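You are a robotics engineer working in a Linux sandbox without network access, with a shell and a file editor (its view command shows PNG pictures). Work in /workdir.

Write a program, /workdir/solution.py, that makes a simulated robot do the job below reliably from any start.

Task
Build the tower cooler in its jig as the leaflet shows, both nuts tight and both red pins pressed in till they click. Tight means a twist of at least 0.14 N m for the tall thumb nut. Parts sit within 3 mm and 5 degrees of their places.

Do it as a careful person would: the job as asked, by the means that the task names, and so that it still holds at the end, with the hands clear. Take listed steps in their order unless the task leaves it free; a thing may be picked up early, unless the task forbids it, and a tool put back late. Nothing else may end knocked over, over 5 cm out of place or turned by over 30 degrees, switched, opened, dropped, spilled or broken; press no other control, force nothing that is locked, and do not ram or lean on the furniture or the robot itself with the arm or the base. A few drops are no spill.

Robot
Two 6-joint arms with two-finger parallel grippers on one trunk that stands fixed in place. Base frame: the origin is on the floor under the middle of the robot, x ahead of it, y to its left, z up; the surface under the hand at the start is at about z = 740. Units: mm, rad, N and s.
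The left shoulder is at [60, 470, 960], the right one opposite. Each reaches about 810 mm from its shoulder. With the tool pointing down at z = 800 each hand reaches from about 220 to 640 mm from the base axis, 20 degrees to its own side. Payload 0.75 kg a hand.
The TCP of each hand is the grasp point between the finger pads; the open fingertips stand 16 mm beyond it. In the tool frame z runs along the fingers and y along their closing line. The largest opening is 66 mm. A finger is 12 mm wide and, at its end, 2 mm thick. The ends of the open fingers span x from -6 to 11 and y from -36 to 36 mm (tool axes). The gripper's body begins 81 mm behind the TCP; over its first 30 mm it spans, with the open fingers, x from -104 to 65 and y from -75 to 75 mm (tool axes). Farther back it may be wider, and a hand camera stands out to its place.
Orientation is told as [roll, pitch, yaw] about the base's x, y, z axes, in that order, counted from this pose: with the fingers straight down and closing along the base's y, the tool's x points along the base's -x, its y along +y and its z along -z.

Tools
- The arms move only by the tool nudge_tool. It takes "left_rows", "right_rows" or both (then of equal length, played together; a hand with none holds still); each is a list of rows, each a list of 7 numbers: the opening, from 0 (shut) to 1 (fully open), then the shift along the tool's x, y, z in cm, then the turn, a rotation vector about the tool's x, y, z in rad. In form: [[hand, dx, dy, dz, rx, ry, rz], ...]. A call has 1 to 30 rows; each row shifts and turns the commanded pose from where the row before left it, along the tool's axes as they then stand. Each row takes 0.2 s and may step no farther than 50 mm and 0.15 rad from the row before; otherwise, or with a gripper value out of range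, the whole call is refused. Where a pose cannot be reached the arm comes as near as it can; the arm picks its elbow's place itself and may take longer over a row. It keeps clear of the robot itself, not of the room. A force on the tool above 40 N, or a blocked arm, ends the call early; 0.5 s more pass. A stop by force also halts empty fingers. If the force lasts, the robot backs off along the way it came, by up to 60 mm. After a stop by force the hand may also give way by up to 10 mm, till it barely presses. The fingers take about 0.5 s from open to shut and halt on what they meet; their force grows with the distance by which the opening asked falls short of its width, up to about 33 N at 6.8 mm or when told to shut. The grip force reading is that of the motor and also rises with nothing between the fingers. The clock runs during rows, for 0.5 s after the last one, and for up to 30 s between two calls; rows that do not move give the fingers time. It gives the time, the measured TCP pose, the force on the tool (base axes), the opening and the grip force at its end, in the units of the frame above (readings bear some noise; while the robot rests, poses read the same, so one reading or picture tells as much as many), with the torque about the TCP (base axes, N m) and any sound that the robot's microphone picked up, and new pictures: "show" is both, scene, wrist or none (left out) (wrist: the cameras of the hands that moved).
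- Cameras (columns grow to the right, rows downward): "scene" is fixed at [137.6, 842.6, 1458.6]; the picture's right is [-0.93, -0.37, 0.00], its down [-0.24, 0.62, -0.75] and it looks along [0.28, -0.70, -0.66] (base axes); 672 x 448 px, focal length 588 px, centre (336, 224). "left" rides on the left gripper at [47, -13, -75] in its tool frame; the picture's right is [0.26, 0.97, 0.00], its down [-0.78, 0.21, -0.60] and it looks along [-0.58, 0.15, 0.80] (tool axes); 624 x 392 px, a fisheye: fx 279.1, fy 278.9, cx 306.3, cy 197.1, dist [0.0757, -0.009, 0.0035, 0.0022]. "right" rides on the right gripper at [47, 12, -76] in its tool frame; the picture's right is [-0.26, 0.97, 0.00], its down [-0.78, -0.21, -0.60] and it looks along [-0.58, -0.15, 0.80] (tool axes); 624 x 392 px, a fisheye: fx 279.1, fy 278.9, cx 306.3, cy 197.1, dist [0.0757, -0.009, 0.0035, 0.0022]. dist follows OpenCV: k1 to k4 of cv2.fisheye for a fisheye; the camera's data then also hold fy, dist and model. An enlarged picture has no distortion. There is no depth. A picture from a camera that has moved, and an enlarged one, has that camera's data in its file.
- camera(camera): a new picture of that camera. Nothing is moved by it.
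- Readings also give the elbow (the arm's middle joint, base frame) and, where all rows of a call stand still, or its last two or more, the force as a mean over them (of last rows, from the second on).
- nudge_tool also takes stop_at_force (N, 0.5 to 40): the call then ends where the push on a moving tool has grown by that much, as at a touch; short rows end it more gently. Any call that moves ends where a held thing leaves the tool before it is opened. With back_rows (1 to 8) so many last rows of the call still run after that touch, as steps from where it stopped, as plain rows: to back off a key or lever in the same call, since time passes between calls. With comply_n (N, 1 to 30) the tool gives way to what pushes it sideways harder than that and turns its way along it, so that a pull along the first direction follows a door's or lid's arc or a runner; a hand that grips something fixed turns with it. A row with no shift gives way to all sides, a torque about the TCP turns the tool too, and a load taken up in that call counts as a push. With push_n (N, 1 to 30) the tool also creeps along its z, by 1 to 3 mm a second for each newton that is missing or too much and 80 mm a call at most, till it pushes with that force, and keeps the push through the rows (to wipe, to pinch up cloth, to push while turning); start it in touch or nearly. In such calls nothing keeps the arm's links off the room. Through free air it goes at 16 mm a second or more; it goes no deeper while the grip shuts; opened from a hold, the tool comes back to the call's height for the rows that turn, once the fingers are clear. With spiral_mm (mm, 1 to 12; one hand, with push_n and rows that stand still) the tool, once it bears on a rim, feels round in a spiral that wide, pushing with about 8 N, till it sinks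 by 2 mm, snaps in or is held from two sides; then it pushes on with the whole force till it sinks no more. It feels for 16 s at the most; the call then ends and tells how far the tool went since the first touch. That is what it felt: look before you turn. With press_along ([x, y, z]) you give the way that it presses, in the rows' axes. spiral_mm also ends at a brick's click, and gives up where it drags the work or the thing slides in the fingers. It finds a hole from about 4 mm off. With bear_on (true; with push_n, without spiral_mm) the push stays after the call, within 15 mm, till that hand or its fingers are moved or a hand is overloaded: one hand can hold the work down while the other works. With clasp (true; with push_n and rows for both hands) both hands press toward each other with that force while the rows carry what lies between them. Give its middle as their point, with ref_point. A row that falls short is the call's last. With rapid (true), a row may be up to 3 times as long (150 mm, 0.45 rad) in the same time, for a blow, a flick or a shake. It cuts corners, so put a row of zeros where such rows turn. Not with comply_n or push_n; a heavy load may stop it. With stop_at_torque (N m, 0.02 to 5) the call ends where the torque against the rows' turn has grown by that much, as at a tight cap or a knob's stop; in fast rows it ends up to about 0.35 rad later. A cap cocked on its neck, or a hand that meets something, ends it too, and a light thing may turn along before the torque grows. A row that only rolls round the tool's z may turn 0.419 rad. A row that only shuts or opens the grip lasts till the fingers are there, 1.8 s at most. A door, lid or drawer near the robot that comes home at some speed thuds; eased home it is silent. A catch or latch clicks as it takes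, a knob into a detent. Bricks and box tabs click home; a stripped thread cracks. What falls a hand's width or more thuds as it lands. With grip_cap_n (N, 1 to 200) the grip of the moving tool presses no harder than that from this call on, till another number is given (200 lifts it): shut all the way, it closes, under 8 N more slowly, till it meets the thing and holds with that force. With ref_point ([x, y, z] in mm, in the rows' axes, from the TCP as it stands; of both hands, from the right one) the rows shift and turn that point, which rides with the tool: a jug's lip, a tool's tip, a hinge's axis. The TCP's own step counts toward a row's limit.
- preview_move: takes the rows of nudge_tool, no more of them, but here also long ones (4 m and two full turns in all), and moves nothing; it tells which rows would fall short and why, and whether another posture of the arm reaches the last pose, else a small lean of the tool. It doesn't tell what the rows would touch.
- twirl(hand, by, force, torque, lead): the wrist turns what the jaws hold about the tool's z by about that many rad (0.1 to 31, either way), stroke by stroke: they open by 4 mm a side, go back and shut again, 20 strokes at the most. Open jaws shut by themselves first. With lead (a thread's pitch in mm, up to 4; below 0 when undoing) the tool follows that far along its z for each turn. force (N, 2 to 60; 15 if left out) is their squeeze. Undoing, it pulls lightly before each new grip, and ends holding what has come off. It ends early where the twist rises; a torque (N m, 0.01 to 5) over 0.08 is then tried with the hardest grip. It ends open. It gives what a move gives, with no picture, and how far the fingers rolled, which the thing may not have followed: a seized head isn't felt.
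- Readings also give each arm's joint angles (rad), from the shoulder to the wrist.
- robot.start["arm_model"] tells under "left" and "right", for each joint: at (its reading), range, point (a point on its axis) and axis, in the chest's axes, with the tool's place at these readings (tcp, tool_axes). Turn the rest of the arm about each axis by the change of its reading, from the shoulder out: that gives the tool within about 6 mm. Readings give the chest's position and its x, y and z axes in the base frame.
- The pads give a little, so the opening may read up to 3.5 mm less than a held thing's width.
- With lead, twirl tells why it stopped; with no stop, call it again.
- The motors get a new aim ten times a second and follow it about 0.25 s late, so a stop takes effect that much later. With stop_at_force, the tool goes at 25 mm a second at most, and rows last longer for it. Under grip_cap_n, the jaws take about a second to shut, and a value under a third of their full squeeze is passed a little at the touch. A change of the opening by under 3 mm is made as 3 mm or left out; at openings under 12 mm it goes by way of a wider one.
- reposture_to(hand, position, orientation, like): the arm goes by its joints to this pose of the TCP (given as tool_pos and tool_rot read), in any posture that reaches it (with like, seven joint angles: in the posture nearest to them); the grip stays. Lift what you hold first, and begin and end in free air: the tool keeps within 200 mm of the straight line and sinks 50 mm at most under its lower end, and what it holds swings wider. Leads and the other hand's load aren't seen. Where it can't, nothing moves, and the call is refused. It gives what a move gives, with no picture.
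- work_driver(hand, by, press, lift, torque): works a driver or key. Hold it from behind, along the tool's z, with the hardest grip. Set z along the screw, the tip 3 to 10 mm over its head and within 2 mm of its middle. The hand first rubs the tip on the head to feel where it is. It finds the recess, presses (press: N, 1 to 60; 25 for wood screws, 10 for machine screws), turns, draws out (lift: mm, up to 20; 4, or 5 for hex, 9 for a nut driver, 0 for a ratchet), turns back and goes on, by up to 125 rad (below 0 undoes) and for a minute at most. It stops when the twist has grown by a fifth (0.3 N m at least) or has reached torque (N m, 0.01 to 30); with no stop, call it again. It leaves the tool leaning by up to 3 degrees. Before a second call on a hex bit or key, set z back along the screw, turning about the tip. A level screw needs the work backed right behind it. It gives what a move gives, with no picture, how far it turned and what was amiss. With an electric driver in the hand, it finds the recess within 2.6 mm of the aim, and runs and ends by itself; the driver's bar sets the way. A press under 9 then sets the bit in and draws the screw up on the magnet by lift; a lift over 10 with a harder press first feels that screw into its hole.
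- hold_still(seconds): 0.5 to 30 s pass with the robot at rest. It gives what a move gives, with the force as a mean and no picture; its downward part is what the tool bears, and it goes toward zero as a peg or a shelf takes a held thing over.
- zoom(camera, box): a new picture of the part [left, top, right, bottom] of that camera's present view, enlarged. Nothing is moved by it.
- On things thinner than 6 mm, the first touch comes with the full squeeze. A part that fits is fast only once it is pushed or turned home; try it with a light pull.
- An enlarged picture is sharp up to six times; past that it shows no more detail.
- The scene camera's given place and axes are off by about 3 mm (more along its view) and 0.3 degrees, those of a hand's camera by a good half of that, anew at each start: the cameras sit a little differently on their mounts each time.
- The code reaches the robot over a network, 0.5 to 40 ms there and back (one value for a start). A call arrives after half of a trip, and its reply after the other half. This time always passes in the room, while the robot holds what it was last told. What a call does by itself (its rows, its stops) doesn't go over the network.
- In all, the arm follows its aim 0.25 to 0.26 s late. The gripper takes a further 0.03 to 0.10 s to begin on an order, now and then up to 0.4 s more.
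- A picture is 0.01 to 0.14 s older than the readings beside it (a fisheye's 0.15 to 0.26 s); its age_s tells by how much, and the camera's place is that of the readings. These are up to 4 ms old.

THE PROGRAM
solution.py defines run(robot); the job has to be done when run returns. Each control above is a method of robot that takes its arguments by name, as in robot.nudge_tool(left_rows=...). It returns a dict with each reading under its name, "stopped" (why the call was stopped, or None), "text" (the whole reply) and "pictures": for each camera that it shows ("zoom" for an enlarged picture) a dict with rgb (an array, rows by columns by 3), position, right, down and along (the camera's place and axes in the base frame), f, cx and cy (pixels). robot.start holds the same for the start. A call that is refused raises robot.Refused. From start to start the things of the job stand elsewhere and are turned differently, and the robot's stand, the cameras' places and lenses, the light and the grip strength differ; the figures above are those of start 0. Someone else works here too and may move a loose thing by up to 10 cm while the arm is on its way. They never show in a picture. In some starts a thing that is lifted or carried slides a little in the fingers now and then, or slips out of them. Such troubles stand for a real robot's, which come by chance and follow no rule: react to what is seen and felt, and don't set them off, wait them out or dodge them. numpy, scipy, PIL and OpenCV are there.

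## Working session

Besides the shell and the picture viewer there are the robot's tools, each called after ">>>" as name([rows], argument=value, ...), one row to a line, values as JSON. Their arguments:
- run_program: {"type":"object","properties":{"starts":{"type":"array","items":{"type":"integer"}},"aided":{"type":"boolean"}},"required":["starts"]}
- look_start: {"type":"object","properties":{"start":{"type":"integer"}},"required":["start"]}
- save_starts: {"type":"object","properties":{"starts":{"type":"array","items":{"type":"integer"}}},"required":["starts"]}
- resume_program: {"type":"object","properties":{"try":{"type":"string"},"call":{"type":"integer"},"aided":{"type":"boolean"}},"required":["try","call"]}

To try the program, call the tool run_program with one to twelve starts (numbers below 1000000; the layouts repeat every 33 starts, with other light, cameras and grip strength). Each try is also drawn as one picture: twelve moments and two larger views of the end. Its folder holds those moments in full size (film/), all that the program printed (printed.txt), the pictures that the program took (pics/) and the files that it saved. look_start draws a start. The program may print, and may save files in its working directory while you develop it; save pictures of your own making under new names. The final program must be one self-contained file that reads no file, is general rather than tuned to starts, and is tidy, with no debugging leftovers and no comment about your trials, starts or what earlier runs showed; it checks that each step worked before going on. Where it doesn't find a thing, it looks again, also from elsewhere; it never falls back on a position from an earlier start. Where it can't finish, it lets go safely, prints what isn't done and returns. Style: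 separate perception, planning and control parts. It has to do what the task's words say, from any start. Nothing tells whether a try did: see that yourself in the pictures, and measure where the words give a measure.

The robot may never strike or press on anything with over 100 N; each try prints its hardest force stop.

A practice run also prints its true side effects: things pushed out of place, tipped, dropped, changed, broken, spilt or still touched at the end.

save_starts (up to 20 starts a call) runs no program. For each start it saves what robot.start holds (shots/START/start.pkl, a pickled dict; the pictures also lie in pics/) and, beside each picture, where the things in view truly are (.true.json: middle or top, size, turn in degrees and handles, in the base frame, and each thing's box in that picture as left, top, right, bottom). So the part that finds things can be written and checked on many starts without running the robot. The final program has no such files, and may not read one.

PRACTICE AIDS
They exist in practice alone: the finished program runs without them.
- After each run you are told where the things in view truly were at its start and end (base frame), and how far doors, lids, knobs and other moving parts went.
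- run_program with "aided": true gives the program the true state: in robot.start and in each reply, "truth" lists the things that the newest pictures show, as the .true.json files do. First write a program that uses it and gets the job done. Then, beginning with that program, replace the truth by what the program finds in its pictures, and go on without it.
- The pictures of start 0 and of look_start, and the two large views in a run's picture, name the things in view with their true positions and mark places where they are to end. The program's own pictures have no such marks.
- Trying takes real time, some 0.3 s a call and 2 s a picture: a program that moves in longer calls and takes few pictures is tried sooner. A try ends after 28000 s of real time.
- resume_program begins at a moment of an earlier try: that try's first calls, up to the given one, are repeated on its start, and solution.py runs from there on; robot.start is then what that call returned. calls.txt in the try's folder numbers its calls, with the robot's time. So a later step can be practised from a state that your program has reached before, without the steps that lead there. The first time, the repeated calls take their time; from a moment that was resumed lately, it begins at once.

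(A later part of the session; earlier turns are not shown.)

```bash
cd /workdir; ls; ls src dev; wc -l src/*.py; cat src/a_geometry.py src/b_parts.py
```

```text
dev
pics
resume.txt
runs
shots
solution.py
src
start0
v
dev:
build.py
ed.py
fit_al.pkl
fit_base.pkl
fit_block.pkl
fit_bridge.pkl
fit_cover.pkl
fit_cu.pkl
fit_fan.pkl
fit_jig.pkl
fit_nut.pkl
fit_rack.pkl
fitpin.py
k1.py
k2.py
k3.py
k4.py
k5.py
kin0.py
kinfit.py
lg
lib.py
m2.py
meas.py
mont.py
names.py
old_i_job.txt
ortho.py
ovm.py
shapefit.py
shapes0.py
stitch.py
t1.py
t10.py
t11.py
t12.py
t2.py
t3.py
t4.py
t5.py
t6.py
t7.py
t8.py
t9.py
vw.py
wr
x_body.py
x_dbg.py
x_fric.py
x_id.py
x_nut.py
x_nut2.py
x_pin.py
x_run1.py
x_survey.py
x_tq.py

src:
a_geometry.py
b_parts.py
c_kinematics.py
d_edges.py
e_world.py
e_x_find.py
e_y_tower.py
f_plan.py
g_arm.py
h_scout.py
i_handle.py
j_fasten.py
k_job.py
   235 src/a_geometry.py
   238 src/b_parts.py
    76 src/c_kinematics.py
   165 src/d_edges.py
   202 src/e_world.py
   297 src/e_x_find.py
    77 src/e_y_tower.py
   386 src/f_plan.py
   200 src/g_arm.py
   153 src/h_scout.py
   232 src/i_handle.py
    61 src/j_fasten.py
   132 src/k_job.py
  2454 total
import itertools

import cv2
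import numpy as np
from scipy.spatial import ConvexHull
from scipy.spatial.transform import Rotation

cv2.setNumThreads(1)

# =====================================================================================
# Geometry (mm, rad; a pose is a 4 x 4 matrix)
# =====================================================================================

TABLE = 740.0
UP = np.array([0.0, 0.0, 1.0])
rad = np.radians


def rot_x(a):
    c, s = np.cos(a), np.sin(a)
    return np.array([[1.0, 0, 0], [0, c, -s], [0, s, c]])


def rot_y(a):
    c, s = np.cos(a), np.sin(a)
    return np.array([[c, 0, s], [0, 1.0, 0], [-s, 0, c]])


def rot_z(a):
    c, s = np.cos(a), np.sin(a)
    return np.array([[c, -s, 0], [s, c, 0], [0, 0, 1.0]])


def rot_vec(v):
    return cv2.Rodrigues(np.asarray(v, float))[0]


def vec_of(R):
    return Rotation.from_matrix(R).as_rotvec()


def pose(R=None, p=(0, 0, 0)):
    T = np.eye(4)
    if R is not None:
        T[:3, :3] = R
    T[:3, 3] = p
    return T


def shift(x=0.0, y=0.0, z=0.0):
    return pose(None, (x, y, z))


def inv(T):
    return pose(T[:3, :3].T, -T[:3, :3].T @ T[:3, 3])


def carry(T, points):
    return np.asarray(points) @ T[:3, :3].T + T[:3, 3]


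def step(v):
    """The pose of a small step: a shift and a rotation vector."""
    return pose(rot_vec(v[3:]), v[:3])


def gap(A, B):
    """The step, in A's axes, that leads from A to B."""
    D = inv(A) @ B
    return np.r_[D[:3, 3], vec_of(D[:3, :3])]


def blend(A, B, t):
    return A @ step(gap(A, B) * t)


def skew(v):
    return np.array([[0, -v[2], v[1]], [v[2], 0, -v[0]], [-v[1], v[0], 0]])


def adjoint(T):
    """Turns a step told in T's own axes into one told in the axes that T is given in."""
    R = T[:3, :3]
    return np.block([[R, skew(T[:3, 3]) @ R], [np.zeros((3, 3)), R]])


def norm(v):
    return float(np.sqrt(np.dot(v, v)))


def unit(v):
    return np.asarray(v, float) / (np.linalg.norm(v, axis=-1, keepdims=True) + 1e-12)


def wrap(a):
    return (a + np.pi) % (2 * np.pi) - np.pi


def across(axis):
    """Two unit vectors at right angles to the axis and to each other."""
    u = unit(np.cross(axis, (1.0, 0, 0) if abs(axis[0]) < 0.9 else (0, 1.0, 0)))
    return u, np.cross(axis, u)


def spread(shift_mm, turn_deg):
    """The covariance of a step with these standard deviations."""
    return np.diag(np.r_[np.ones(3) * shift_mm, rad(np.ones(3) * turn_deg)] ** 2)


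def patch(a, b, c, pitch):
    """Points on a triangle, no farther apart than the pitch."""
    a, b, c = min(((a, b, c), (b, c, a), (c, a, b)), key=lambda t: norm(t[2] - t[1]))
    along, over = (np.linspace(0, 1, int(length / pitch) + 2) for length in (max(norm(b - a), norm(c - a)), norm(c - b)))
    return (a + along[:, None, None] * (b - a + over[:, None] * (c - b))).reshape(-1, 3)


class Shape:
    """A rigid body: convex solids that hide and block, and the outlines that a camera sees."""

    FACES = 14

    def __init__(self):
        self.hulls, self.lines, self.rods = [], [], []

    def hull(self, points):
        self.hulls.append(np.asarray(points, float))
        return self

    def line(self, *points):
        self.lines += [(a, b) for a, b in zip(points, points[1:])]
        return self

    def prism(self, outline, axis, lo, hi, open_below=False, drawn=True):
        """A convex outline pushed along an axis; open_below leaves out its lowest edges."""
        a, b = (np.insert(np.array(outline, float), axis, v, axis=1) for v in (lo, hi))
        floor = min(a[:, 2].min(), b[:, 2].min())
        for p, q in zip(np.r_[a, b, a], np.r_[np.roll(a, 1, 0), np.roll(b, 1, 0), b]):
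            if drawn and not (open_below and max(p[2], q[2]) < floor + 1e-6):
                self.line(p, q)
        return self.hull(np.r_[a, b])

    def box(self, x, y, z, **how):
        """Each extent is a pair of limits, or a half width about the middle."""
        x, y, z = ((-v, v) if np.isscalar(v) else v for v in (x, y, z))
        return self.prism([(x[0], y[0]), (x[1], y[0]), (x[1], y[1]), (x[0], y[1])], 2, *z, **how)

    def ring(self, centre, radius, axis=(0, 0, 1.0), sides=16):
        u, v = across(unit(axis))
        a = np.linspace(0, 2 * np.pi, sides + 1)[:, None]
        radius = radius / np.cos(np.pi / sides)
        return self.line(*(np.array(centre) + radius * (np.cos(a) * u + np.sin(a) * v)))

    def rod(self, a, b, radius, end_radius=None):
        """A cylinder or cone, whose outline depends on the view."""
        a, b = np.array(a, float), np.array(b, float)
        end_radius = radius if end_radius is None else end_radius
        self.rods.append(np.r_[a, b, radius, end_radius])
        u, v = across(unit(b - a))
        t = np.linspace(0, 2 * np.pi, 12, endpoint=False)[:, None]
        ring = np.cos(t) * u + np.sin(t) * v
        return self.hull(np.r_[a + radius * ring, b + end_radius * ring])

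    def add(self, other, T):
        """Take over another shape's solids and outlines, placed at T."""
        self.hulls += [carry(T, h) for h in other.hulls]
        self.lines += [(carry(T, a), carry(T, b)) for a, b in other.lines]
        self.rods += [np.r_[carry(T, r[:3]), carry(T, r[3:6]), r[6:]] for r in other.rods]
        return self

    def done(self, pitch=3.5):
        """Work out the face planes, the bounds and a cloud of points on the surface."""
        self.segments = np.array(self.lines, float).reshape(-1, 2, 3)
        self.planes = np.tile([0, 0, 0, -1e4], (len(self.hulls), self.FACES, 1)).astype(float)
        cloud = []
        for planes, corners in zip(self.planes, self.hulls):
            hull = ConvexHull(corners)
            faces = hull.equations[np.unique(hull.equations.round(2) + 0.0, axis=0, return_index=True)[1]]
            planes[:len(faces)] = faces[:self.FACES]
            cloud += [patch(*triangle, 0.8 * pitch) for triangle in corners[hull.simplices]]
        cloud = np.concatenate(self.hulls + cloud)
        self.cloud = cloud[np.unique((cloud / pitch).round() @ (1, 1e3, 1e6), return_index=True)[1]]
        self.corners = np.concatenate(self.hulls)
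        self.lows = np.array([h.min(0) for h in self.hulls])
        self.highs = np.array([h.max(0) for h in self.hulls])
        self.middle = (self.lows.min(0) + self.highs.max(0)) / 2
        self.radius = float(np.linalg.norm(self.corners - self.middle, axis=1).max())
        return self

    def outline(self, eye):
        """All straight pieces of edges and of the rods' contours, seen from the eye."""
        if not self.rods:
            return self.segments
        rods = np.array(self.rods)
        a, b = rods[:, :3], rods[:, 3:6]
        axis = unit(b - a)
        to_eye = eye - a - axis * ((eye - a) * axis).sum(1, keepdims=True)
        away = np.linalg.norm(to_eye, axis=1, keepdims=True) + 1e-9
        taper = (rods[:, 7:] - rods[:, 6:7]) / np.linalg.norm(b - a, axis=1, keepdims=True)
        c = np.clip((rods[:, 6:7] + taper * ((eye - a) * axis).sum(1, keepdims=True)) / away, -1, 1)
        sides = [(c * to_eye + s * np.sqrt(1 - c * c) * np.cross(axis, to_eye)) / away for s in (1, -1)]
        pieces = [np.stack([a + rods[:, 6:7] * n, b + rods[:, 7:] * n], 1) for n in sides]
        return np.concatenate([self.segments, *pieces])

    def hides(self, eye, points, margin=-0.2):
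        """Which of the points the solids, grown by the margin, hide from the eye."""
        hidden = np.zeros(len(points), bool)
        rays = points - eye
        rays[np.abs(rays) < 1e-6] = 1e-6
        t0 = (self.lows[:, None] - margin - eye) / rays
        t1 = (self.highs[:, None] + margin - eye) / rays
        enter, leave = np.minimum(t0, t1).max(2), np.maximum(t0, t1).min(2)
        solid, ray = np.nonzero((enter < leave) & (enter < 1) & (leave > 0))
        if len(ray):
            planes = self.planes[solid]
            height = planes[..., :3] @ eye + planes[..., 3] - margin
            slope = np.einsum("ijk,ik->ij", planes[..., :3], rays[ray])
            slope[np.abs(slope) < 1e-9] = 1e-9
            t = -height / slope
            enter = np.where(slope < 0, t, 0).max(1)
            leave = np.where(slope > 0, t, 1).min(1)
            hidden[ray[np.maximum(enter, 0) < np.minimum(leave, 1)]] = True
        return hidden

    def distance(self, points, limit):
        """About the least distance of the points from the solids, up to the limit."""
        points = points[((points > self.lows.min(0) - limit) & (points < self.highs.max(0) + limit)).all(1)]
        near = ((points > self.lows[:, None] - limit) & (points < self.highs[:, None] + limit)).all(2)
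        solid, point = np.nonzero(near)
        if not len(point):
            return limit
        planes = self.planes[solid]
        heights = np.einsum("ijk,ik->ij", planes[..., :3], points[point]) + planes[..., 3]
        boxed = np.maximum(self.lows[solid] - points[point], points[point] - self.highs[solid])
        outside = np.where(boxed.max(1) > 0, np.linalg.norm(np.maximum(boxed, 0), axis=1), -np.inf)
        return min(limit, float(np.maximum(heights.max(1), outside).min()))


# =====================================================================================
# The things of the job: their shapes, where they can be gripped and where they belong
# =====================================================================================

def twice(half):
    return Shape().add(half, pose()).add(half, pose(rot_z(np.pi)))


def comb(shape, slots, half_slot, half_length, y, z, bevel=(0.0, 0.0)):
    """Teeth along x, with slots between them whose mouths are bevelled."""
    sides = [-half_length, *(x + s * half_slot for x in slots for s in (-1, 1)), half_length]
    for a, b in zip(sides[::2], sides[1::2]):
        left = [(a + bevel[0], z[1]), (a, z[1] - bevel[1])] if a > -half_length and bevel[0] else [(a, z[1])]
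        right = [(b, z[1] - bevel[1]), (b - bevel[0], z[1])] if b < half_length and bevel[0] else [(b, z[1])]
        shape.prism([(a, z[0]), (b, z[0]), *right, *left], 1, *y)
    return shape


PIPE_PLACES = (-16.0, 0.0, 16.0)
RACK_PLACES = (-37.0, 0.0, 37.0)
LEG, STUD, PEG, PIPE_LENGTH = 32.0, 56.0, 17.0, 109.0
PACK_HEIGHT, JIG_FLOOR, JIG_TOP = 8.65, 6.3, 46.7


def jig_shape():
    half = Shape().prism([(66.2, JIG_FLOOR), (76.1, JIG_FLOOR), (76.1, 15.5), (69, 15.5), (66.2, 8)], 1, -16, 16)
    half.prism([(35.5, JIG_FLOOR), (42.1, JIG_FLOOR), (42.1, JIG_TOP), (37.1, JIG_TOP), (35.5, 42.3)], 0, -27, 27)
    comb(half, PIPE_PLACES, 3.25, 27, (20.5, 35.5), (JIG_FLOOR, JIG_TOP), (1.7, 2.9))
    return twice(half.box(11.6, (55, 76.7), (0, 2), open_below=True)).box(80, 55.1, (1.2, JIG_FLOOR - 0.1))


def rack_shape():
    half = comb(Shape().box(46.8, (35.6, 42), (4, 35.7)), RACK_PLACES, 4.0, 46.8, (20.5, 35.6), (4, 35.7))
    return twice(half.box(11.6, (45, 66.7), (0, 1.3), open_below=True)).box(49.8, 45, (0, 4))


def block_shape():
    half = Shape().box(11.6, (38.8, 60.5), (0, 1.3), open_below=True).ring((0, 21.4, 15.5), 3.0)
    return twice(half).box(12.5, 38.8, (0, 15.5))


def leaflet_shape():
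    """The origin is the middle of the board's foot; it leans back along x."""
    board = Shape().box((0, 3), 215, (0, 380))
    return Shape().add(board, pose(rot_y(rad(28.5)))).box((0, 200), 215, (0, 3), drawn=False)


def base_shape():
    half = Shape().box((25.3, 66), 11.6, (0, 3.5)).rod((STUD, 0, 3.5), (STUD, 0, 30), 2.75).ring((STUD, 0, 31), 2.1)
    for y in (20, -20):
        half.line((0, y, 0), (25.3, y, 0), (25.3, y, 9.2))
    block = twice(half).box(25.3, 20, (0, 9.2), drawn=False)
    return comb(block, PIPE_PLACES, 3.1, 25.3, (-20, 20), (9.2, 14.2), (1.0, 2.8))


def pipe_shape():
    bend = [(0, LEG - 11.2 * (1 - np.sin(a)), 14.2 - 11.2 * np.cos(a)) for a in np.linspace(0, np.pi / 2, 4)]
    half, path = Shape(), [(0, 0, 3), *bend, (0, LEG, 101.2)]
    for a, b in zip(path, path[1:]):
        half.rod(a, b, 2.85)
    return twice(half.rod(path[-1], (0, LEG, PIPE_LENGTH), 2.85, 0.8))


def bridge_shape():
    half = Shape().box((46, 66), 11.9, (0, 10.6)).ring((STUD, 0, 15.5), 3.55)
    return twice(half).box(66, 14.8, (10.6, 15.5)).box(20.9, 14, (15.5, 35.7))


def nut_shape():
    shape = Shape().rod((0, 0, 0), (0, 0, 19.3), 6.8).rod((0, 0, 20), (0, 0, 32.3), 10.8)
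    for z, radius in ((0, 6.8), (0, 3.2), (20, 10.8), (32.3, 10.8), (33, 3.2)):
        shape.ring((0, 0, z), radius)
    return shape


def plate_shape(height, hole):
    shape = Shape().box(25, 45, (0, height))
    for x, y in itertools.product(PIPE_PLACES, (-LEG, LEG)):
        shape.ring((x, y, height), hole)
    return shape


def cover_shape():
    half = Shape().ring((PEG, 0, 8), 2.85)
    for y in (-15, 15):
        half.rod((PEG, y, 8), (PEG, y, 13), 2.45).rod((PEG, y, 13), (PEG, y, 16), 2.45, 1.0)
    return plate_shape(8.0, 3.55).add(twice(half), pose())


def fan_shape():
    """The lip points along -x."""
    shape = Shape().box(7.4, 30, (0, 60.3)).box((-25.9, 7.4), 22.3, (60.6, 63.7)).box((0.5, 7.4), 14, (63.7, 81.5))
    for y in (-15.1, 0, 15.1):
        shape.ring((-16.5, y, 63.7), 2.9)
    return shape.ring((-7.4, 0, 30), 28.2, (1, 0, 0), 32).ring((7.4, 0, 30), 28.2, (1, 0, 0), 32)


def pin_shape():
    shape = Shape().rod((0, 0, 0), (0, 0, 2.7), 0.9, 2.25).rod((0, 0, 2.7), (0, 0, 9.5), 2.25)
    shape.rod((0, 0, 9.5), (0, 0, 20.6), 6.95).rod((0, 0, 20.6), (0, 0, 22.6), 6.95, 5.45)
    return shape.ring((0, 0, 9.5), 6.95).ring((0, 0, 22.6), 5.45)


FINGER_TIP, FULL_OPENING = 16.0, 66.0
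CAMERA_PLACES = ((47.0, 12.5, -75.5), (47.0, -12.5, -75.5))


def finger_shape():
    """The finger on the tool's +y side, shut: solids between cross sections (z, x limits, y limits)."""
    sections = [(FINGER_TIP, (-5.3, 5.3), (0, 2)), (-30, (-20, 17.5), (3.3, 22.3)), (-45, (-25, 28), (4.5, 24.7)),
                (-58, (-26, 25), (5.5, 25.3)), (-58.1, (-20, 20), (6, 25.3)), (-72, (-20, 20), (6.5, 25.3))]
    corners = [[(x, y, z) for x in xs for y in ys] for z, xs, ys in sections]
    return Shape().hull(corners[0] + corners[1]).hull(sum(corners[1:4], [])).hull(corners[4] + corners[5])


def palm_shape():
    """The rest of the gripper: rail, camera, bracket and wrist."""
    shape = Shape().box(20, 75, (-96, -73)).box((-27, 33), 75, (-102, -96)).box((20, 42), 18, (-92, -80))
    shape.box((41, 66), 24, (-93, -70)).box((-106, 0), 24, (-150, -98))
    return shape.rod((0, 0, -100), (0, 0, -135), 30).rod((0, 0, -135), (0, 0, -235), 42)


FINGERS = [finger_shape().done(), Shape().add(finger_shape(), np.diag([1.0, -1, 1, 1])).done()]
PALM = palm_shape().done()
FOREARM = Shape().rod((0, 0, 0), (0, 0, 300), 40).done()


def fingers_at(opening):
    return [(finger, shift(y=side * opening / 2)) for finger, side in zip(FINGERS, (1, -1))]


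class Grip:
    """The tool's pose in a part's axes, the width between the pads, and how little it is liked."""

    def __init__(self, T, width, cost):
        self.T, self.width, self.cost = T, width, cost


def grips(spot, closing, width, leans, bite=0.0, cost=0.0, down=(0, 0, -1.0)):
    """Grips that lean by these degrees about the closing line.

    The fingertips end `bite` beyond the spot; without one, their lower corners are level with it."""
    found, closing, down = [], np.array(closing, float), np.array(down, float)
    for lean in rad(np.array(leans, float)):
        z = rot_vec(closing * lean) @ down
        tip = spot + (bite * z if bite else -5.5 * abs(np.sin(lean)) * down)
        for y in (closing, -closing):
            found.append(Grip(pose(np.c_[np.cross(y, z), y, z], tip - FINGER_TIP * z), width, cost))
    return found


class Kind:
    """`turns` counts the turns about z that leave the shape as it was; `rests` are its poses on a table, the usual one first."""

    def __init__(self, name, shape, count=1, turns=2, rests=(pose(),), holds=(), pitch=3.5):
        self.name, self.shape, self.count = name, shape.done(pitch), count
        self.rests = [shift(z=-carry(rest, self.shape.corners)[:, 2].min()) @ rest for rest in rests]
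        self.twins = np.array([pose(rot_z(2 * np.pi * k / turns)) for k in range(turns)])
        self.round = turns > 2
        self.foot = self.shape.cloud[self.shape.cloud[:, 2] < 12][::3]
        self.grips = [Grip(grip.T, grip.width, grip.cost + self.blindness(grip)) for grip in holds]

    def blindness(self, grip):
        """How badly the hand's camera sees the held part: its foot hidden by the fingers, or a round one end on."""
        hidden = [np.any([finger.hides(carry(inv(U), eye), carry(inv(grip.T @ U), self.foot), 1.0)
                          for finger, U in fingers_at(grip.width)], axis=0) for eye in CAMERA_PLACES]
        aside = np.arccos(abs(unit(carry(grip.T, CAMERA_PLACES[0]) - self.shape.middle)[2]))
        return 8 * np.mean(hidden) ** 2 + 12 * self.round * np.exp(-(aside / rad(32)) ** 2)

    def __repr__(self):
        return self.name


UPRIGHT, LYING, ON_SIDE, OVERTURNED = pose(), pose(rot_y(rad(90))), pose(rot_x(rad(90))), pose(rot_x(np.pi))
X_LINE, Y_LINE, Z_LINE = np.eye(3)
LEANS = (0, -7, 7, -14, 14, -21, 21, -28, 28, -35, 35, -42, 42)
PLATE_GRIPS = [g for y in (0, -12, 12) for g in grips((0, y, 1.2), X_LINE, 50, LEANS, cost=abs(y) / 8)]

NUT_HEAD, PIN_HEIGHT, FAN_HOLE = 22.0, 22.6, shift(-16.5, 0, 60.6)

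JIG = Kind("jig", jig_shape())
RACK = Kind("pipe rack", rack_shape())
BLOCK = Kind("pin block", block_shape())
LEAFLET = Kind("leaflet", leaflet_shape(), turns=1, pitch=12)
BASE = Kind("base", base_shape(), rests=(UPRIGHT, ON_SIDE), holds=[
    *(g for y in (0, -6, 6, -11, 11) for g in grips((0, y, 5.5), X_LINE, 50.6, LEANS, cost=abs(y) / 8)),
    *grips((0, 0, 2), Y_LINE, 40, LEANS, cost=1)])
PIPE = Kind("heat pipe", pipe_shape(), 3, rests=(LYING,), holds=(
    grips((0, LEG, 90), Y_LINE, 6, (*LEANS, -49, 49), bite=10)
    + [g for z in (85, 70) for g in grips((0, LEG, z), Y_LINE, 6, (-60, -52, -45, 45, 52, 60), 0.3, 4.0)]))
BRIDGE = Kind("bridge", bridge_shape(), rests=(UPRIGHT, ON_SIDE, OVERTURNED), holds=[
    *(g for z in (22, 27) for g in grips((0, 0, z), X_LINE, 42, LEANS, cost=(z - 22) / 8)),
    *grips((0, 0, 26), X_LINE, 42, (-135, -120, -90, 90, 120, 135), 6, 2), *grips((0, 0, 22), Y_LINE, 28, LEANS, cost=1)])
NUT = Kind("thumb nut", nut_shape(), 2, 24, (LYING, UPRIGHT, OVERTURNED), holds=(
    grips((0, 0, 26.5), Y_LINE, NUT_HEAD, range(0, 136, 5), bite=5) + grips((0, 0, 30), Y_LINE, NUT_HEAD, range(10, 35, 3), 3.5, 1.0)
    + grips((0, 0, 16.5), Z_LINE, 33, [0], 4, 1.0, X_LINE)))
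COPPER_PACK = Kind("copper pack", plate_shape(8.4, 3.35), 2, holds=PLATE_GRIPS)
ALUMINIUM_PACK = Kind("aluminium pack", plate_shape(8.4, 3.35), 5, holds=PLATE_GRIPS)
COVER = Kind("cover", cover_shape(), holds=PLATE_GRIPS)
FAN = Kind("fan", fan_shape(), 2, 1, (UPRIGHT, LYING, pose(rot_y(rad(-73))), ON_SIDE, inv(ON_SIDE)), (
    grips((4, 0, 66.5), X_LINE, 7, LEANS) + grips((4, 0, 66.5), Y_LINE, 28, LEANS, cost=1)
    + grips((4, 0, 73), Y_LINE, 28, (-60, -50, 50, 60), 0.3, 3)))
PIN = Kind("red pin", pin_shape(), 2, 24, (LYING, OVERTURNED), grips((0, 0, 16), Y_LINE, 14, range(0, 136, 5), bite=2.5), 2.5)
FIXTURES = (JIG, RACK, BLOCK, LEAFLET)
PLATES = (COPPER_PACK, ALUMINIUM_PACK, COVER)
PARTS = (BASE, PIPE, BRIDGE, NUT, *PLATES, FAN, PIN)


class Seat:
    """Where a part is brought to in the jig (T), and where it ends (home).

    It first meets its `guide` `entry` above T, and may be let go `short` above T, to slide down. A nut
    or pin then has `travel` to go. A fan comes from `aside`, with its foot tilted away from the fins."""

    def __init__(self, kind, guide, x, z, entry, short=0.0, travel=0.0, yaw=0.0, aside=0.0):
        self.kind, self.guide, self.entry, self.short, self.travel, self.aside = kind, guide, entry, short, travel, aside
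        self.home = pose(rot_z(yaw), (x, 0, z))
        self.T = shift(z=travel) @ self.home
        if kind is FAN:
            self.T = self.home @ FAN_HOLE @ pose(rot_y(rad(-3))) @ inv(FAN_HOLE)
        self.mouth = (self.T @ FAN_HOLE if kind is FAN else self.T)[:3, 3] + entry * UP


def leaflet_steps():
    """The seats in the leaflet's order."""
    base, pipes, bridge, packs = 7.4, 16.6, 12.0, 47.5
    tips, cover = pipes + PIPE_LENGTH, packs + 7 * PACK_HEIGHT
    plates = [COPPER_PACK] * 2 + [ALUMINIUM_PACK] * 5 + [COVER]
    return [Seat(BASE, None, 0, base, JIG_TOP - base, 6),
            *(Seat(PIPE, None, x, pipes, JIG_TOP - pipes, 6) for x in PIPE_PLACES[::-1]),
            Seat(BRIDGE, BASE, 0, bridge, 26.5, 14),
            *(Seat(NUT, BASE, x, bridge + 15, 5.5, travel=6) for x in (-STUD, STUD)),
            *(Seat(kind, PIPE, 0, z, tips - z, min(20, cover - z)) for kind, z in zip(plates, packs + PACK_HEIGHT * np.arange(8))),
            *(Seat(FAN, COVER, side * (PEG - FAN_HOLE[0, 3]), cover + 8 - FAN_HOLE[2, 3], 8, yaw=yaw, aside=side * 5)
              for side, yaw in ((1, 0), (-1, np.pi))),
            *(Seat(PIN, COVER, side * PEG, cover + 1.6, 6.5, travel=3) for side in (1, -1))]
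```

```bash
cd /workdir; cat src/c_kinematics.py src/d_edges.py src/e_world.py
```

```text
# =====================================================================================
# Kinematics of one arm
# =====================================================================================

POINTING_DOWN = np.diag([-1.0, 1, -1])


def read_pose(reply, hand):
    R = Rotation.from_euler("xyz", reply[hand + "_tool_rot"]).as_matrix() @ POINTING_DOWN
    return pose(R, reply[hand + "_tool_pos"])


def camera_pose(picture):
    u, _, v = np.linalg.svd(np.array([picture["right"], picture["down"], picture["along"]]).T)
    return pose(u @ v, picture["position"])


class Chain:
    """Shoulder, elbow and a spherical wrist, always in the posture with the elbow up."""

    UPPER, CRANK, FORE, HAND = np.hypot(300, 60), np.arctan2(60, 300), 300.0, 200.0
    REACH = 599.0
    LOW = np.array([-2.9, -1.7, 0.2, -2.75, 0.2, -3.0])
    HIGH = np.array([2.9, 1.2, 2.8, 2.75, 2.12, 3.0])

    def __init__(self, hand, offset):
        self.side, self.offset = 1 if hand == "right" else -1, offset
        self.shoulder = np.array([60.0, -470.0 * self.side, 960.0])

    def links(self, q):
        """The forearm's frame, the tool's pose, and each joint's axis and a point on it."""
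        s = self.side
        swing = rot_z(s * q[0])
        elbow = self.shoulder + swing @ rot_y(q[1]) @ (60.0, 0, 300.0)
        fore = swing @ rot_y(q[1] + q[2])
        wrist = elbow + self.FORE * fore[:, 2]
        rolled = fore @ rot_z(s * q[3])
        R = rolled @ rot_y(q[4]) @ rot_z(s * q[5])
        axes = [s * UP, swing[:, 1], swing[:, 1], s * fore[:, 2], rolled[:, 1], s * R[:, 2]]
        points = [self.shoulder, self.shoulder, elbow, wrist, wrist, wrist]
        return pose(fore, elbow), pose(R, wrist + self.HAND * R[:, 2]), np.array(axes), np.array(points)

    def pose(self, q):
        return self.links(q)[1]

    def slopes(self, q):
        """The tool's step, in its own axes, for a turn of each joint."""
        _, T, axes, points = self.links(q)
        return np.c_[np.cross(axes, T[:3, 3] - points) @ T[:3, :3], axes @ T[:3, :3]].T

    def span(self, T):
        return np.linalg.norm(T[..., :3, 3] - self.HAND * T[..., :3, 2] - self.shoulder, axis=-1)

    def joints(self, T, reach=605.5):
        """The angles for one pose or an array of them; a wrist beyond the reach is drawn in."""
        x, y, z = np.moveaxis(T[..., :3, 3] - self.HAND * T[..., :3, 2] - self.shoulder, -1, 0)
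        d = np.clip(self.span(T), 50, reach)
        swing = np.arctan2(y, x)
        lift = np.arctan2(np.hypot(x, y), z) - self.CRANK - np.arccos(
            (self.UPPER ** 2 + d * d - self.FORE ** 2) / (2 * self.UPPER * d))
        bend = self.CRANK + np.arccos((d * d - self.UPPER ** 2 - self.FORE ** 2) / (2 * self.UPPER * self.FORE))
        ca, sa, cp, sp = np.cos(swing), np.sin(swing), np.cos(lift + bend), np.sin(lift + bend)
        fore = np.stack([ca * cp, sa * cp, -sp, -sa, ca, 0 * ca, ca * sp, sa * sp, cp], -1)
        M = fore.reshape(*fore.shape[:-1], 3, 3) @ T[..., :3, :3]
        return np.stack([self.side * swing, lift, bend, self.side * np.arctan2(M[..., 1, 2], M[..., 0, 2]),
                         np.arccos(np.clip(M[..., 2, 2], -1, 1)),
                         self.side * np.arctan2(M[..., 2, 1], -M[..., 2, 0])], -1)

    def strain(self, T):
        """How awkward the posture is: 0 when easy, infinite out of reach."""
        q, spare = self.joints(T) - self.offset.value, self.REACH - self.span(T)
        room = np.minimum(q - self.LOW, self.HIGH - q)
        cost = (np.maximum(1 - room / 0.3, 0) ** 2).sum(-1) * 2 + np.maximum(1 - spare / 30, 0) ** 3 * 6
        return np.where((room.min(-1) > 0) & (spare > 0), cost + 0.25 * q[..., 3] ** 2, np.inf)


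# =====================================================================================
# Perception: fitting shapes to the edges of a picture
# =====================================================================================

class View:
    """A pinhole picture. `at` is where its camera is thought to be, in the base frame."""

    BINS = 8

    def __init__(self, picture, at):
        self.rgb = picture["rgb"]
        self.f, self.centre = picture["f"], np.array([picture["cx"], picture["cy"]]) - 0.5
        self.size = np.array(self.rgb.shape[1::-1])
        self.at = at
        self.screens = []
        self.tone = cv2.GaussianBlur(np.sqrt((self.rgb.astype(np.float32) + 6) / 261), (0, 0), 0.8)
        self._maps = {}

    def pixels(self, points):
        """Where points, given in the camera's axes, show."""
        return points[..., :2] / np.maximum(points[..., 2:], 1.0) * self.f + self.centre

    def project(self, points):
        return self.pixels(carry(inv(self.at), points))

    def inside(self, uv, border=3):
        return ((uv > border) & (uv < self.size - 1 - border)).all(-1)

    def on_level(self, uv, z):
        """The point at height z that shows at the pixel."""
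        ray = np.insert((np.asarray(uv, float) - self.centre) / self.f, 2, 1.0, axis=-1) @ self.at[:3, :3].T
        return self.at[:3, 3] + ray * (z - self.at[2, 3]) / np.minimum(ray[..., 2:], -0.05)

    def edge_maps(self, scale):
        """For each edge direction, how clearly such an edge passes near each coarse pixel."""
        if scale not in self._maps:
            tone = cv2.resize(self.tone, None, fx=1 / scale, fy=1 / scale, interpolation=cv2.INTER_AREA)
            gx, gy = (cv2.Sobel(tone, cv2.CV_32F, *d, scale=1 / 8) for d in ((1, 0), (0, 1)))
            c, s = (gx * gx - gy * gy).sum(2), 2 * (gx * gy).sum(2)
            power = np.hypot(c, s) + 1e-9
            clear = power / (power + 0.035 ** 2)
            maps = []
            for a in np.arange(self.BINS) * 2 * np.pi / self.BINS:
                agree = np.maximum((c * np.float32(np.cos(a)) + s * np.float32(np.sin(a))) / power, 0)
                response = cv2.GaussianBlur(clear * agree ** 3, (0, 0), 0.8)
                maps.append(response - 0.6 * cv2.GaussianBlur(response, (0, 0), 4))
            self._maps[scale] = np.array(maps)
        return self._maps[scale]


def edge_samples(view, shape, T, others=(), count=500, pitch=3.0):
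    """Points on the shape's visible outline (its own axes), their pixels and the edge normals.

    T is the shape's pose in the camera's axes; `others` lists (shape, pose, margin) in those axes."""
    eye = inv(T)[:3, 3]
    pieces = shape.outline(eye)
    ends = carry(T, pieces)
    length = np.linalg.norm(np.diff(view.pixels(ends), axis=1)[:, 0], axis=1)
    length = np.minimum(length, 1500) * (ends[..., 2].min(1) > 15)
    total = np.cumsum(length)
    marks = np.arange(0.5, total[-1], max(pitch, total[-1] / (3 * count)))
    index = np.searchsorted(total, marks)
    t = 1 - (total[index] - marks) / length[index]
    along = pieces[index, 1] - pieces[index, 0]
    points = pieces[index, 0] + t[:, None] * along
    seen = carry(T, points)
    uv = view.pixels(seen)
    keep = np.flatnonzero(view.inside(uv))
    keep = keep[~shape.hides(eye, points[keep])]
    for other, U, margin in (*view.screens, *others):
        if len(keep):
            back = inv(U)
            keep = keep[~other.hides(back[:3, 3], carry(back, seen[keep]), margin)]
    if len(keep) > count:
        keep = keep[np.linspace(0, len(keep) - 1, count).astype(int)]
    tangent = unit(view.pixels(carry(T, points[keep] + 0.01 * unit(along[keep]))) - uv[keep])
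    return points[keep], uv[keep], tangent[:, ::-1] * (1, -1), (index[keep], t[keep])


def edge_peaks(view, uv, normals, reach, most=4):
    """The offsets and strengths of the clearest edges across each sample."""
    offsets = np.arange(-reach - 2, reach + 3, dtype=float)
    profile = 0
    for side in (-1.3, 0, 1.3):
        at = (uv + side * normals[:, ::-1] * (1, -1))[:, None] + offsets[:, None] * normals[:, None]
        profile = profile + cv2.remap(view.tone, at.astype(np.float32), None, cv2.INTER_LINEAR,
                                      borderMode=cv2.BORDER_REPLICATE)
    slope = np.linalg.norm(profile[:, 2:] - profile[:, :-2], axis=2) / 6
    before, here, after = slope[:, :-2], slope[:, 1:-1], slope[:, 2:]
    strength = np.where((here > before) & (here >= after), here, 0)
    place = offsets[2:-2] + np.clip(0.5 * (before - after) / np.minimum(before - 2 * here + after, -1e-6), -.5, .5)
    best = np.argsort(-strength, axis=1)[:, :most]
    strength = np.take_along_axis(strength, best, 1) ** 2
    return np.take_along_axis(place, best, 1), strength / (strength + 0.02 ** 2)


def edge_slopes(view, T, points, normals):
    """How far each sample moves across its edge for a small step of the shape."""
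    seen = carry(T, points)
    g = np.c_[normals, -(normals * seen[:, :2]).sum(1) / seen[:, 2]] * view.f / seen[:, 2:] @ T[:3, :3]
    return np.c_[g, np.cross(points, g)]


class Fit:
    """A fitted pose in the camera's axes, what the picture tells of it, and how well it matches."""

    def __init__(self, T, info=None, score=0.0, samples=0):
        self.T, self.score, self.samples = T, score, samples
        self.info = np.zeros((6, 6)) if info is None else info


def fit_edges(view, shape, T, doubt, others=(), reach=8, prior=None):
    """Move the shape from T, within the covariance `doubt`, till its outline lies on the picture's edges."""
    prior = T if prior is None else prior
    pull = np.linalg.inv(doubt)
    for window in [r for r in (24, 12, 6) if r < 1.5 * reach] + [3]:
        points, uv, normals, _ = edge_samples(view, shape, T, others)
        if len(points) < 12:
            return Fit(T)
        place, strength = edge_peaks(view, uv, normals, window + 1)
        for sigma in window * np.array([0.6, 0.45, 0.33, 0.25, 0.25]):
            moved = ((view.pixels(carry(T, points)) - uv) * normals).sum(1)
            miss = place - moved[:, None]
            weight = strength * np.exp(-0.5 * (miss / sigma) ** 2)
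            share = weight / (weight.sum(1, keepdims=True) + 0.15)
            J = edge_slopes(view, T, points, normals)
            trust = min(1.0, 60 / len(points)) / max(sigma, 0.75) ** 2
            info = J.T @ (J * share.sum(1)[:, None]) * trust
            push = J.T @ (share * miss).sum(1) * trust
            T = T @ step(np.linalg.solve(info + pull, push - pull @ gap(prior, T)))
    return Fit(T, info, float((strength * np.exp(-0.5 * (miss / 1.1) ** 2)).max(1).mean()), len(points))


def slide_match(view, uv, normals, reach, scale):
    """The best shift of the samples within reach (pixels) on the coarse edge maps, and its score."""
    maps = view.edge_maps(scale)
    r = int(np.ceil(reach / scale))
    bins = np.round(np.arctan2(normals[:, 1], normals[:, 0]) * view.BINS / np.pi).astype(int) % view.BINS
    xy = np.round((uv + 0.5) / scale - 0.5).astype(int)
    lo, hi = xy.min(0) - r, xy.max(0) + r + 1
    size = np.array(maps.shape[:0:-1])
    a, b = np.maximum(lo, 0), np.minimum(hi, size)
    patch = np.zeros((view.BINS, *(hi - lo)[::-1]), np.float32)
    patch[:, a[1] - lo[1]:b[1] - lo[1], a[0] - lo[0]:b[0] - lo[0]] = maps[:, a[1]:b[1], a[0]:b[0]]
    windows = np.lib.stride_tricks.sliding_window_view(patch, (2 * r + 1, 2 * r + 1), (1, 2))
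    total = windows[bins, xy[:, 1] - lo[1] - r, xy[:, 0] - lo[0] - r].mean(0)
    row, col = np.unravel_index(total.argmax(), total.shape)
    return np.array([col - r, row - r]) * scale, float(total[row, col])


def seek(view, shape, T, doubt, others=()):
    """Find the shape anywhere within the covariance about T: coarsely first, if that is wide."""
    points, uv, normals, _ = edge_samples(view, shape, T, others, 200)
    if len(points) < 12:
        return Fit(T)
    J = edge_slopes(view, T, points, normals)
    reach = min(3 * np.sqrt(np.percentile(np.einsum("ij,jk,ik->i", J, doubt, J), 90)), 200)
    start = T
    if reach > 8:
        slide, _ = slide_match(view, uv, normals, reach, 2 if reach < 30 else 4)
        weight = 20 / len(points)
        start = T @ step(np.linalg.solve(weight * J.T @ J + np.linalg.inv(doubt), weight * J.T @ (normals @ slide)))
    return fit_edges(view, shape, start, doubt, others, min(reach, 12), T)


# =====================================================================================
# Perception: a Kalman filter over the arms' errors and the things' poses
# =====================================================================================

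class Angles:
    """Errors of the six joints' readings."""

    def __init__(self):
        self.value = np.zeros(6)

    def correct(self, change):
        self.value = self.value + change


class Frame:
    def __init__(self, T):
        self.T = T

    def correct(self, change):
        self.T = self.T @ step(change)


class Thing(Frame):
    """Its pose is told in the base frame, or in that of its parent: a hand or a fixture."""

    def __init__(self, kind, T):
        super().__init__(T)
        self.kind, self.shape, self.parent, self.home = kind, kind.shape, None, None

    def where(self):
        return self.T if self.parent is None else self.parent.where() @ self.T

    def middle(self):
        return carry(self.where(), self.shape.middle)

    def top_spots(self):
        """Points on its upper side where a fingertip can bear on it."""
        cloud, middle = carry(self.where(), self.shape.cloud), self.middle()
        along = self.where()[:3, np.ptp(self.shape.corners, axis=0).argmax()] * (1, 1, 0)
        spots = [middle + along * side * self.shape.radius for side in ((0, -0.4, 0.4) if self.kind in PLATES else (0,))]
        return [np.r_[spot[:2], cloud[np.linalg.norm(cloud[:, :2] - spot[:2], axis=1) < 6, 2].max(initial=TABLE)] for spot in spots]


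class Hand:
    """What is known of one hand: its readings, their errors, its camera's mount and its load."""

    OFFSET = np.diag(rad([0.7, 0.5, 0.5, 3.0, 3.0, 3.0]) ** 2)
    SLOP = np.diag(rad([0.06, 0.06, 0.08, 0.25, 0.25, 0.25]) ** 2)
    MOUNT = spread(1.5, 0.2)

    def __init__(self, name, start):
        self.name, self.lens = name, start["pictures"][name]
        self.given_mount = inv(read_pose(start, name)) @ camera_pose(self.lens)
        self.offset, self.slop, self.mount = Angles(), Angles(), Frame(self.given_mount)
        self.chain = Chain(name, self.offset)
        self.read(start)
        self.slop_at, self.load, self.shunned = self.reading, None, []

    def read(self, reply):
        self.reading = self.chain.joints(read_pose(reply, self.name))
        self.width = reply[self.name + "_width"]

    def error(self):
        return self.offset.value + self.slop.value

    def joints(self):
        return self.reading + self.error()

    def where(self):
        return self.chain.pose(self.joints())


def on_table(T, shift_mm, turn_deg, loose=0.15):
    """The covariance of a thing at T that may slide and turn on the table."""
    axes = np.kron(np.eye(2), T[:3, :3].T)
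    return axes @ np.diag(np.r_[shift_mm, shift_mm, loose, rad([loose, loose, turn_deg])] ** 2) @ axes.T


class World:
    """All that is known of the scene, with one covariance for all of it."""

    MISFIT = spread(0.2, 0.2)

    def __init__(self, start):
        self.unknowns, self.P, self.things = [], np.zeros((0, 0)), []
        self.hands = [Hand(name, start) for name in ("left", "right")]
        for hand in self.hands:
            for unknown, doubt in ((hand.offset, hand.OFFSET), (hand.slop, hand.SLOP), (hand.mount, hand.MOUNT)):
                self.renew(unknown, doubt)

    def renew(self, unknown, doubt):
        """Forget what ties the unknown to all others, and give it this covariance."""
        if unknown not in self.unknowns:
            unknown.slot = slice(len(self.P), len(self.P) + 6)
            self.unknowns.append(unknown)
            self.P = np.pad(self.P, (0, 6))
        self.P[unknown.slot] = self.P[:, unknown.slot] = 0
        self.loosen(unknown, doubt)

    def loosen(self, unknown, doubt):
        self.P[unknown.slot, unknown.slot] += doubt

    def put(self, thing, T, doubt, parent=None):
        if thing not in self.things:
            self.things.append(thing)
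        for hand in self.hands:
            hand.load = thing if hand is parent else None if hand.load is thing else hand.load
        thing.T, thing.parent = T, parent
        self.renew(thing, doubt)
        return thing

    def forget(self, thing):
        self.put(thing, thing.where(), np.zeros((6, 6)))
        self.things.remove(thing)

    def all(self, kind):
        return [thing for thing in self.things if thing.kind is kind]

    def moved(self, hand, reading):
        """The part of a hand's error that hangs on its posture fades as the arm moves."""
        keep = np.exp(-np.abs(reading - hand.slop_at).max() / 0.8)
        slot, hand.slop_at = hand.slop.slot, reading
        hand.slop.value = hand.slop.value * keep
        self.P[slot] *= keep
        self.P[:, slot] *= keep
        self.loosen(hand.slop, (1 - keep ** 2) * hand.SLOP)

    def update(self, model, seen, gain):
        """Take in a pose. `model` gives its expected value and slopes; `gain` is what it tells."""
        total = np.zeros(len(self.P))
        for _ in range(3):
            expected, H = model()
            S = H @ self.P @ H.T + self.MISFIT
            K = np.linalg.solve(S, H @ self.P).T
            change = K @ (gap(expected, seen) + H @ total) - total
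            for unknown in self.unknowns:
                if change[unknown.slot].any():
                    unknown.correct(change[unknown.slot])
            total += change
        self.P -= K @ (S - np.linalg.inv(gain + np.linalg.inv(S))) @ K.T
        self.P = (self.P + self.P.T) / 2

    def aim_view(self, view):
        """Bring the view's camera pose up to date."""
        self.moved(view.hand, view.reading)
        view.at = view.hand.chain.pose(view.reading + view.hand.error()) @ view.hand.mount.T

    def camera_slopes(self, view, T, held=False):
        hand, H = view.hand, np.zeros((6, len(self.P)))
        H[:, hand.mount.slot] = -adjoint(inv(T))
        if not held:
            slopes = hand.chain.slopes(view.reading + hand.error())
            H[:, hand.offset.slot] = H[:, hand.slop.slot] = -adjoint(inv(hand.mount.T @ T)) @ slopes
        return H

    def expect(self, view, thing):
        """The thing's pose in the view's axes, and its slopes over the unknowns."""
        self.aim_view(view)
        held = thing.parent is view.hand
        T = inv(view.hand.mount.T) @ thing.T if held else inv(view.at) @ thing.where()
        H = self.camera_slopes(view, T, held)
        H[:, thing.slot] = np.eye(6)
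        if isinstance(thing.parent, Thing):
            H[:, thing.parent.slot] = adjoint(inv(thing.T))
        return T, H

    def camera_doubt(self, view, T):
        """What the hand's errors alone add to the covariance of a pose T in the view's axes."""
        H = self.camera_slopes(view, T)
        return H @ self.P @ H.T + self.MISFIT

    def in_front(self, view, shape, T, apart=()):
        """The things that may hide part of the shape, in the view's axes."""
        middle, found = carry(T, shape.middle), []
        for thing in self.things:
            if thing in apart or (isinstance(thing.parent, Hand) and thing.parent is not view.hand):
                continue
            U = inv(view.hand.mount.T) @ thing.T if thing.parent is view.hand else inv(view.at) @ thing.where()
            other = carry(U, thing.shape.middle)
            along = np.clip(other @ middle / (middle @ middle), 0, 1)
            if norm(other - along * middle) < thing.shape.radius + along * shape.radius:
                found.append((thing.shape, U, 0.5 if thing.parent is view.hand else -0.3))
        return found

    def match(self, view, thing, shape=None, apart=(), start=None):
        """Fit the thing to the view within what the filter allows; nothing is taken in."""
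        shape = shape or thing.shape
        T, H = self.expect(view, thing)
        doubt, others = H @ self.P @ H.T + self.MISFIT, self.in_front(view, shape, T, (thing, *apart))
        return seek(view, shape, T, doubt, others) if start is None else fit_edges(view, shape, start, doubt, others, 6, T)

    def accept(self, view, thing, fit):
        self.update(lambda: self.expect(view, thing), fit.T, fit.info)

    def observe(self, view, thing, least=0.35, **how):
        """Fit the thing, and take the fit in if it matches well enough."""
        fit = self.match(view, thing, **how)
        if fit.score >= least:
            self.accept(view, thing, fit)
        return fit
```

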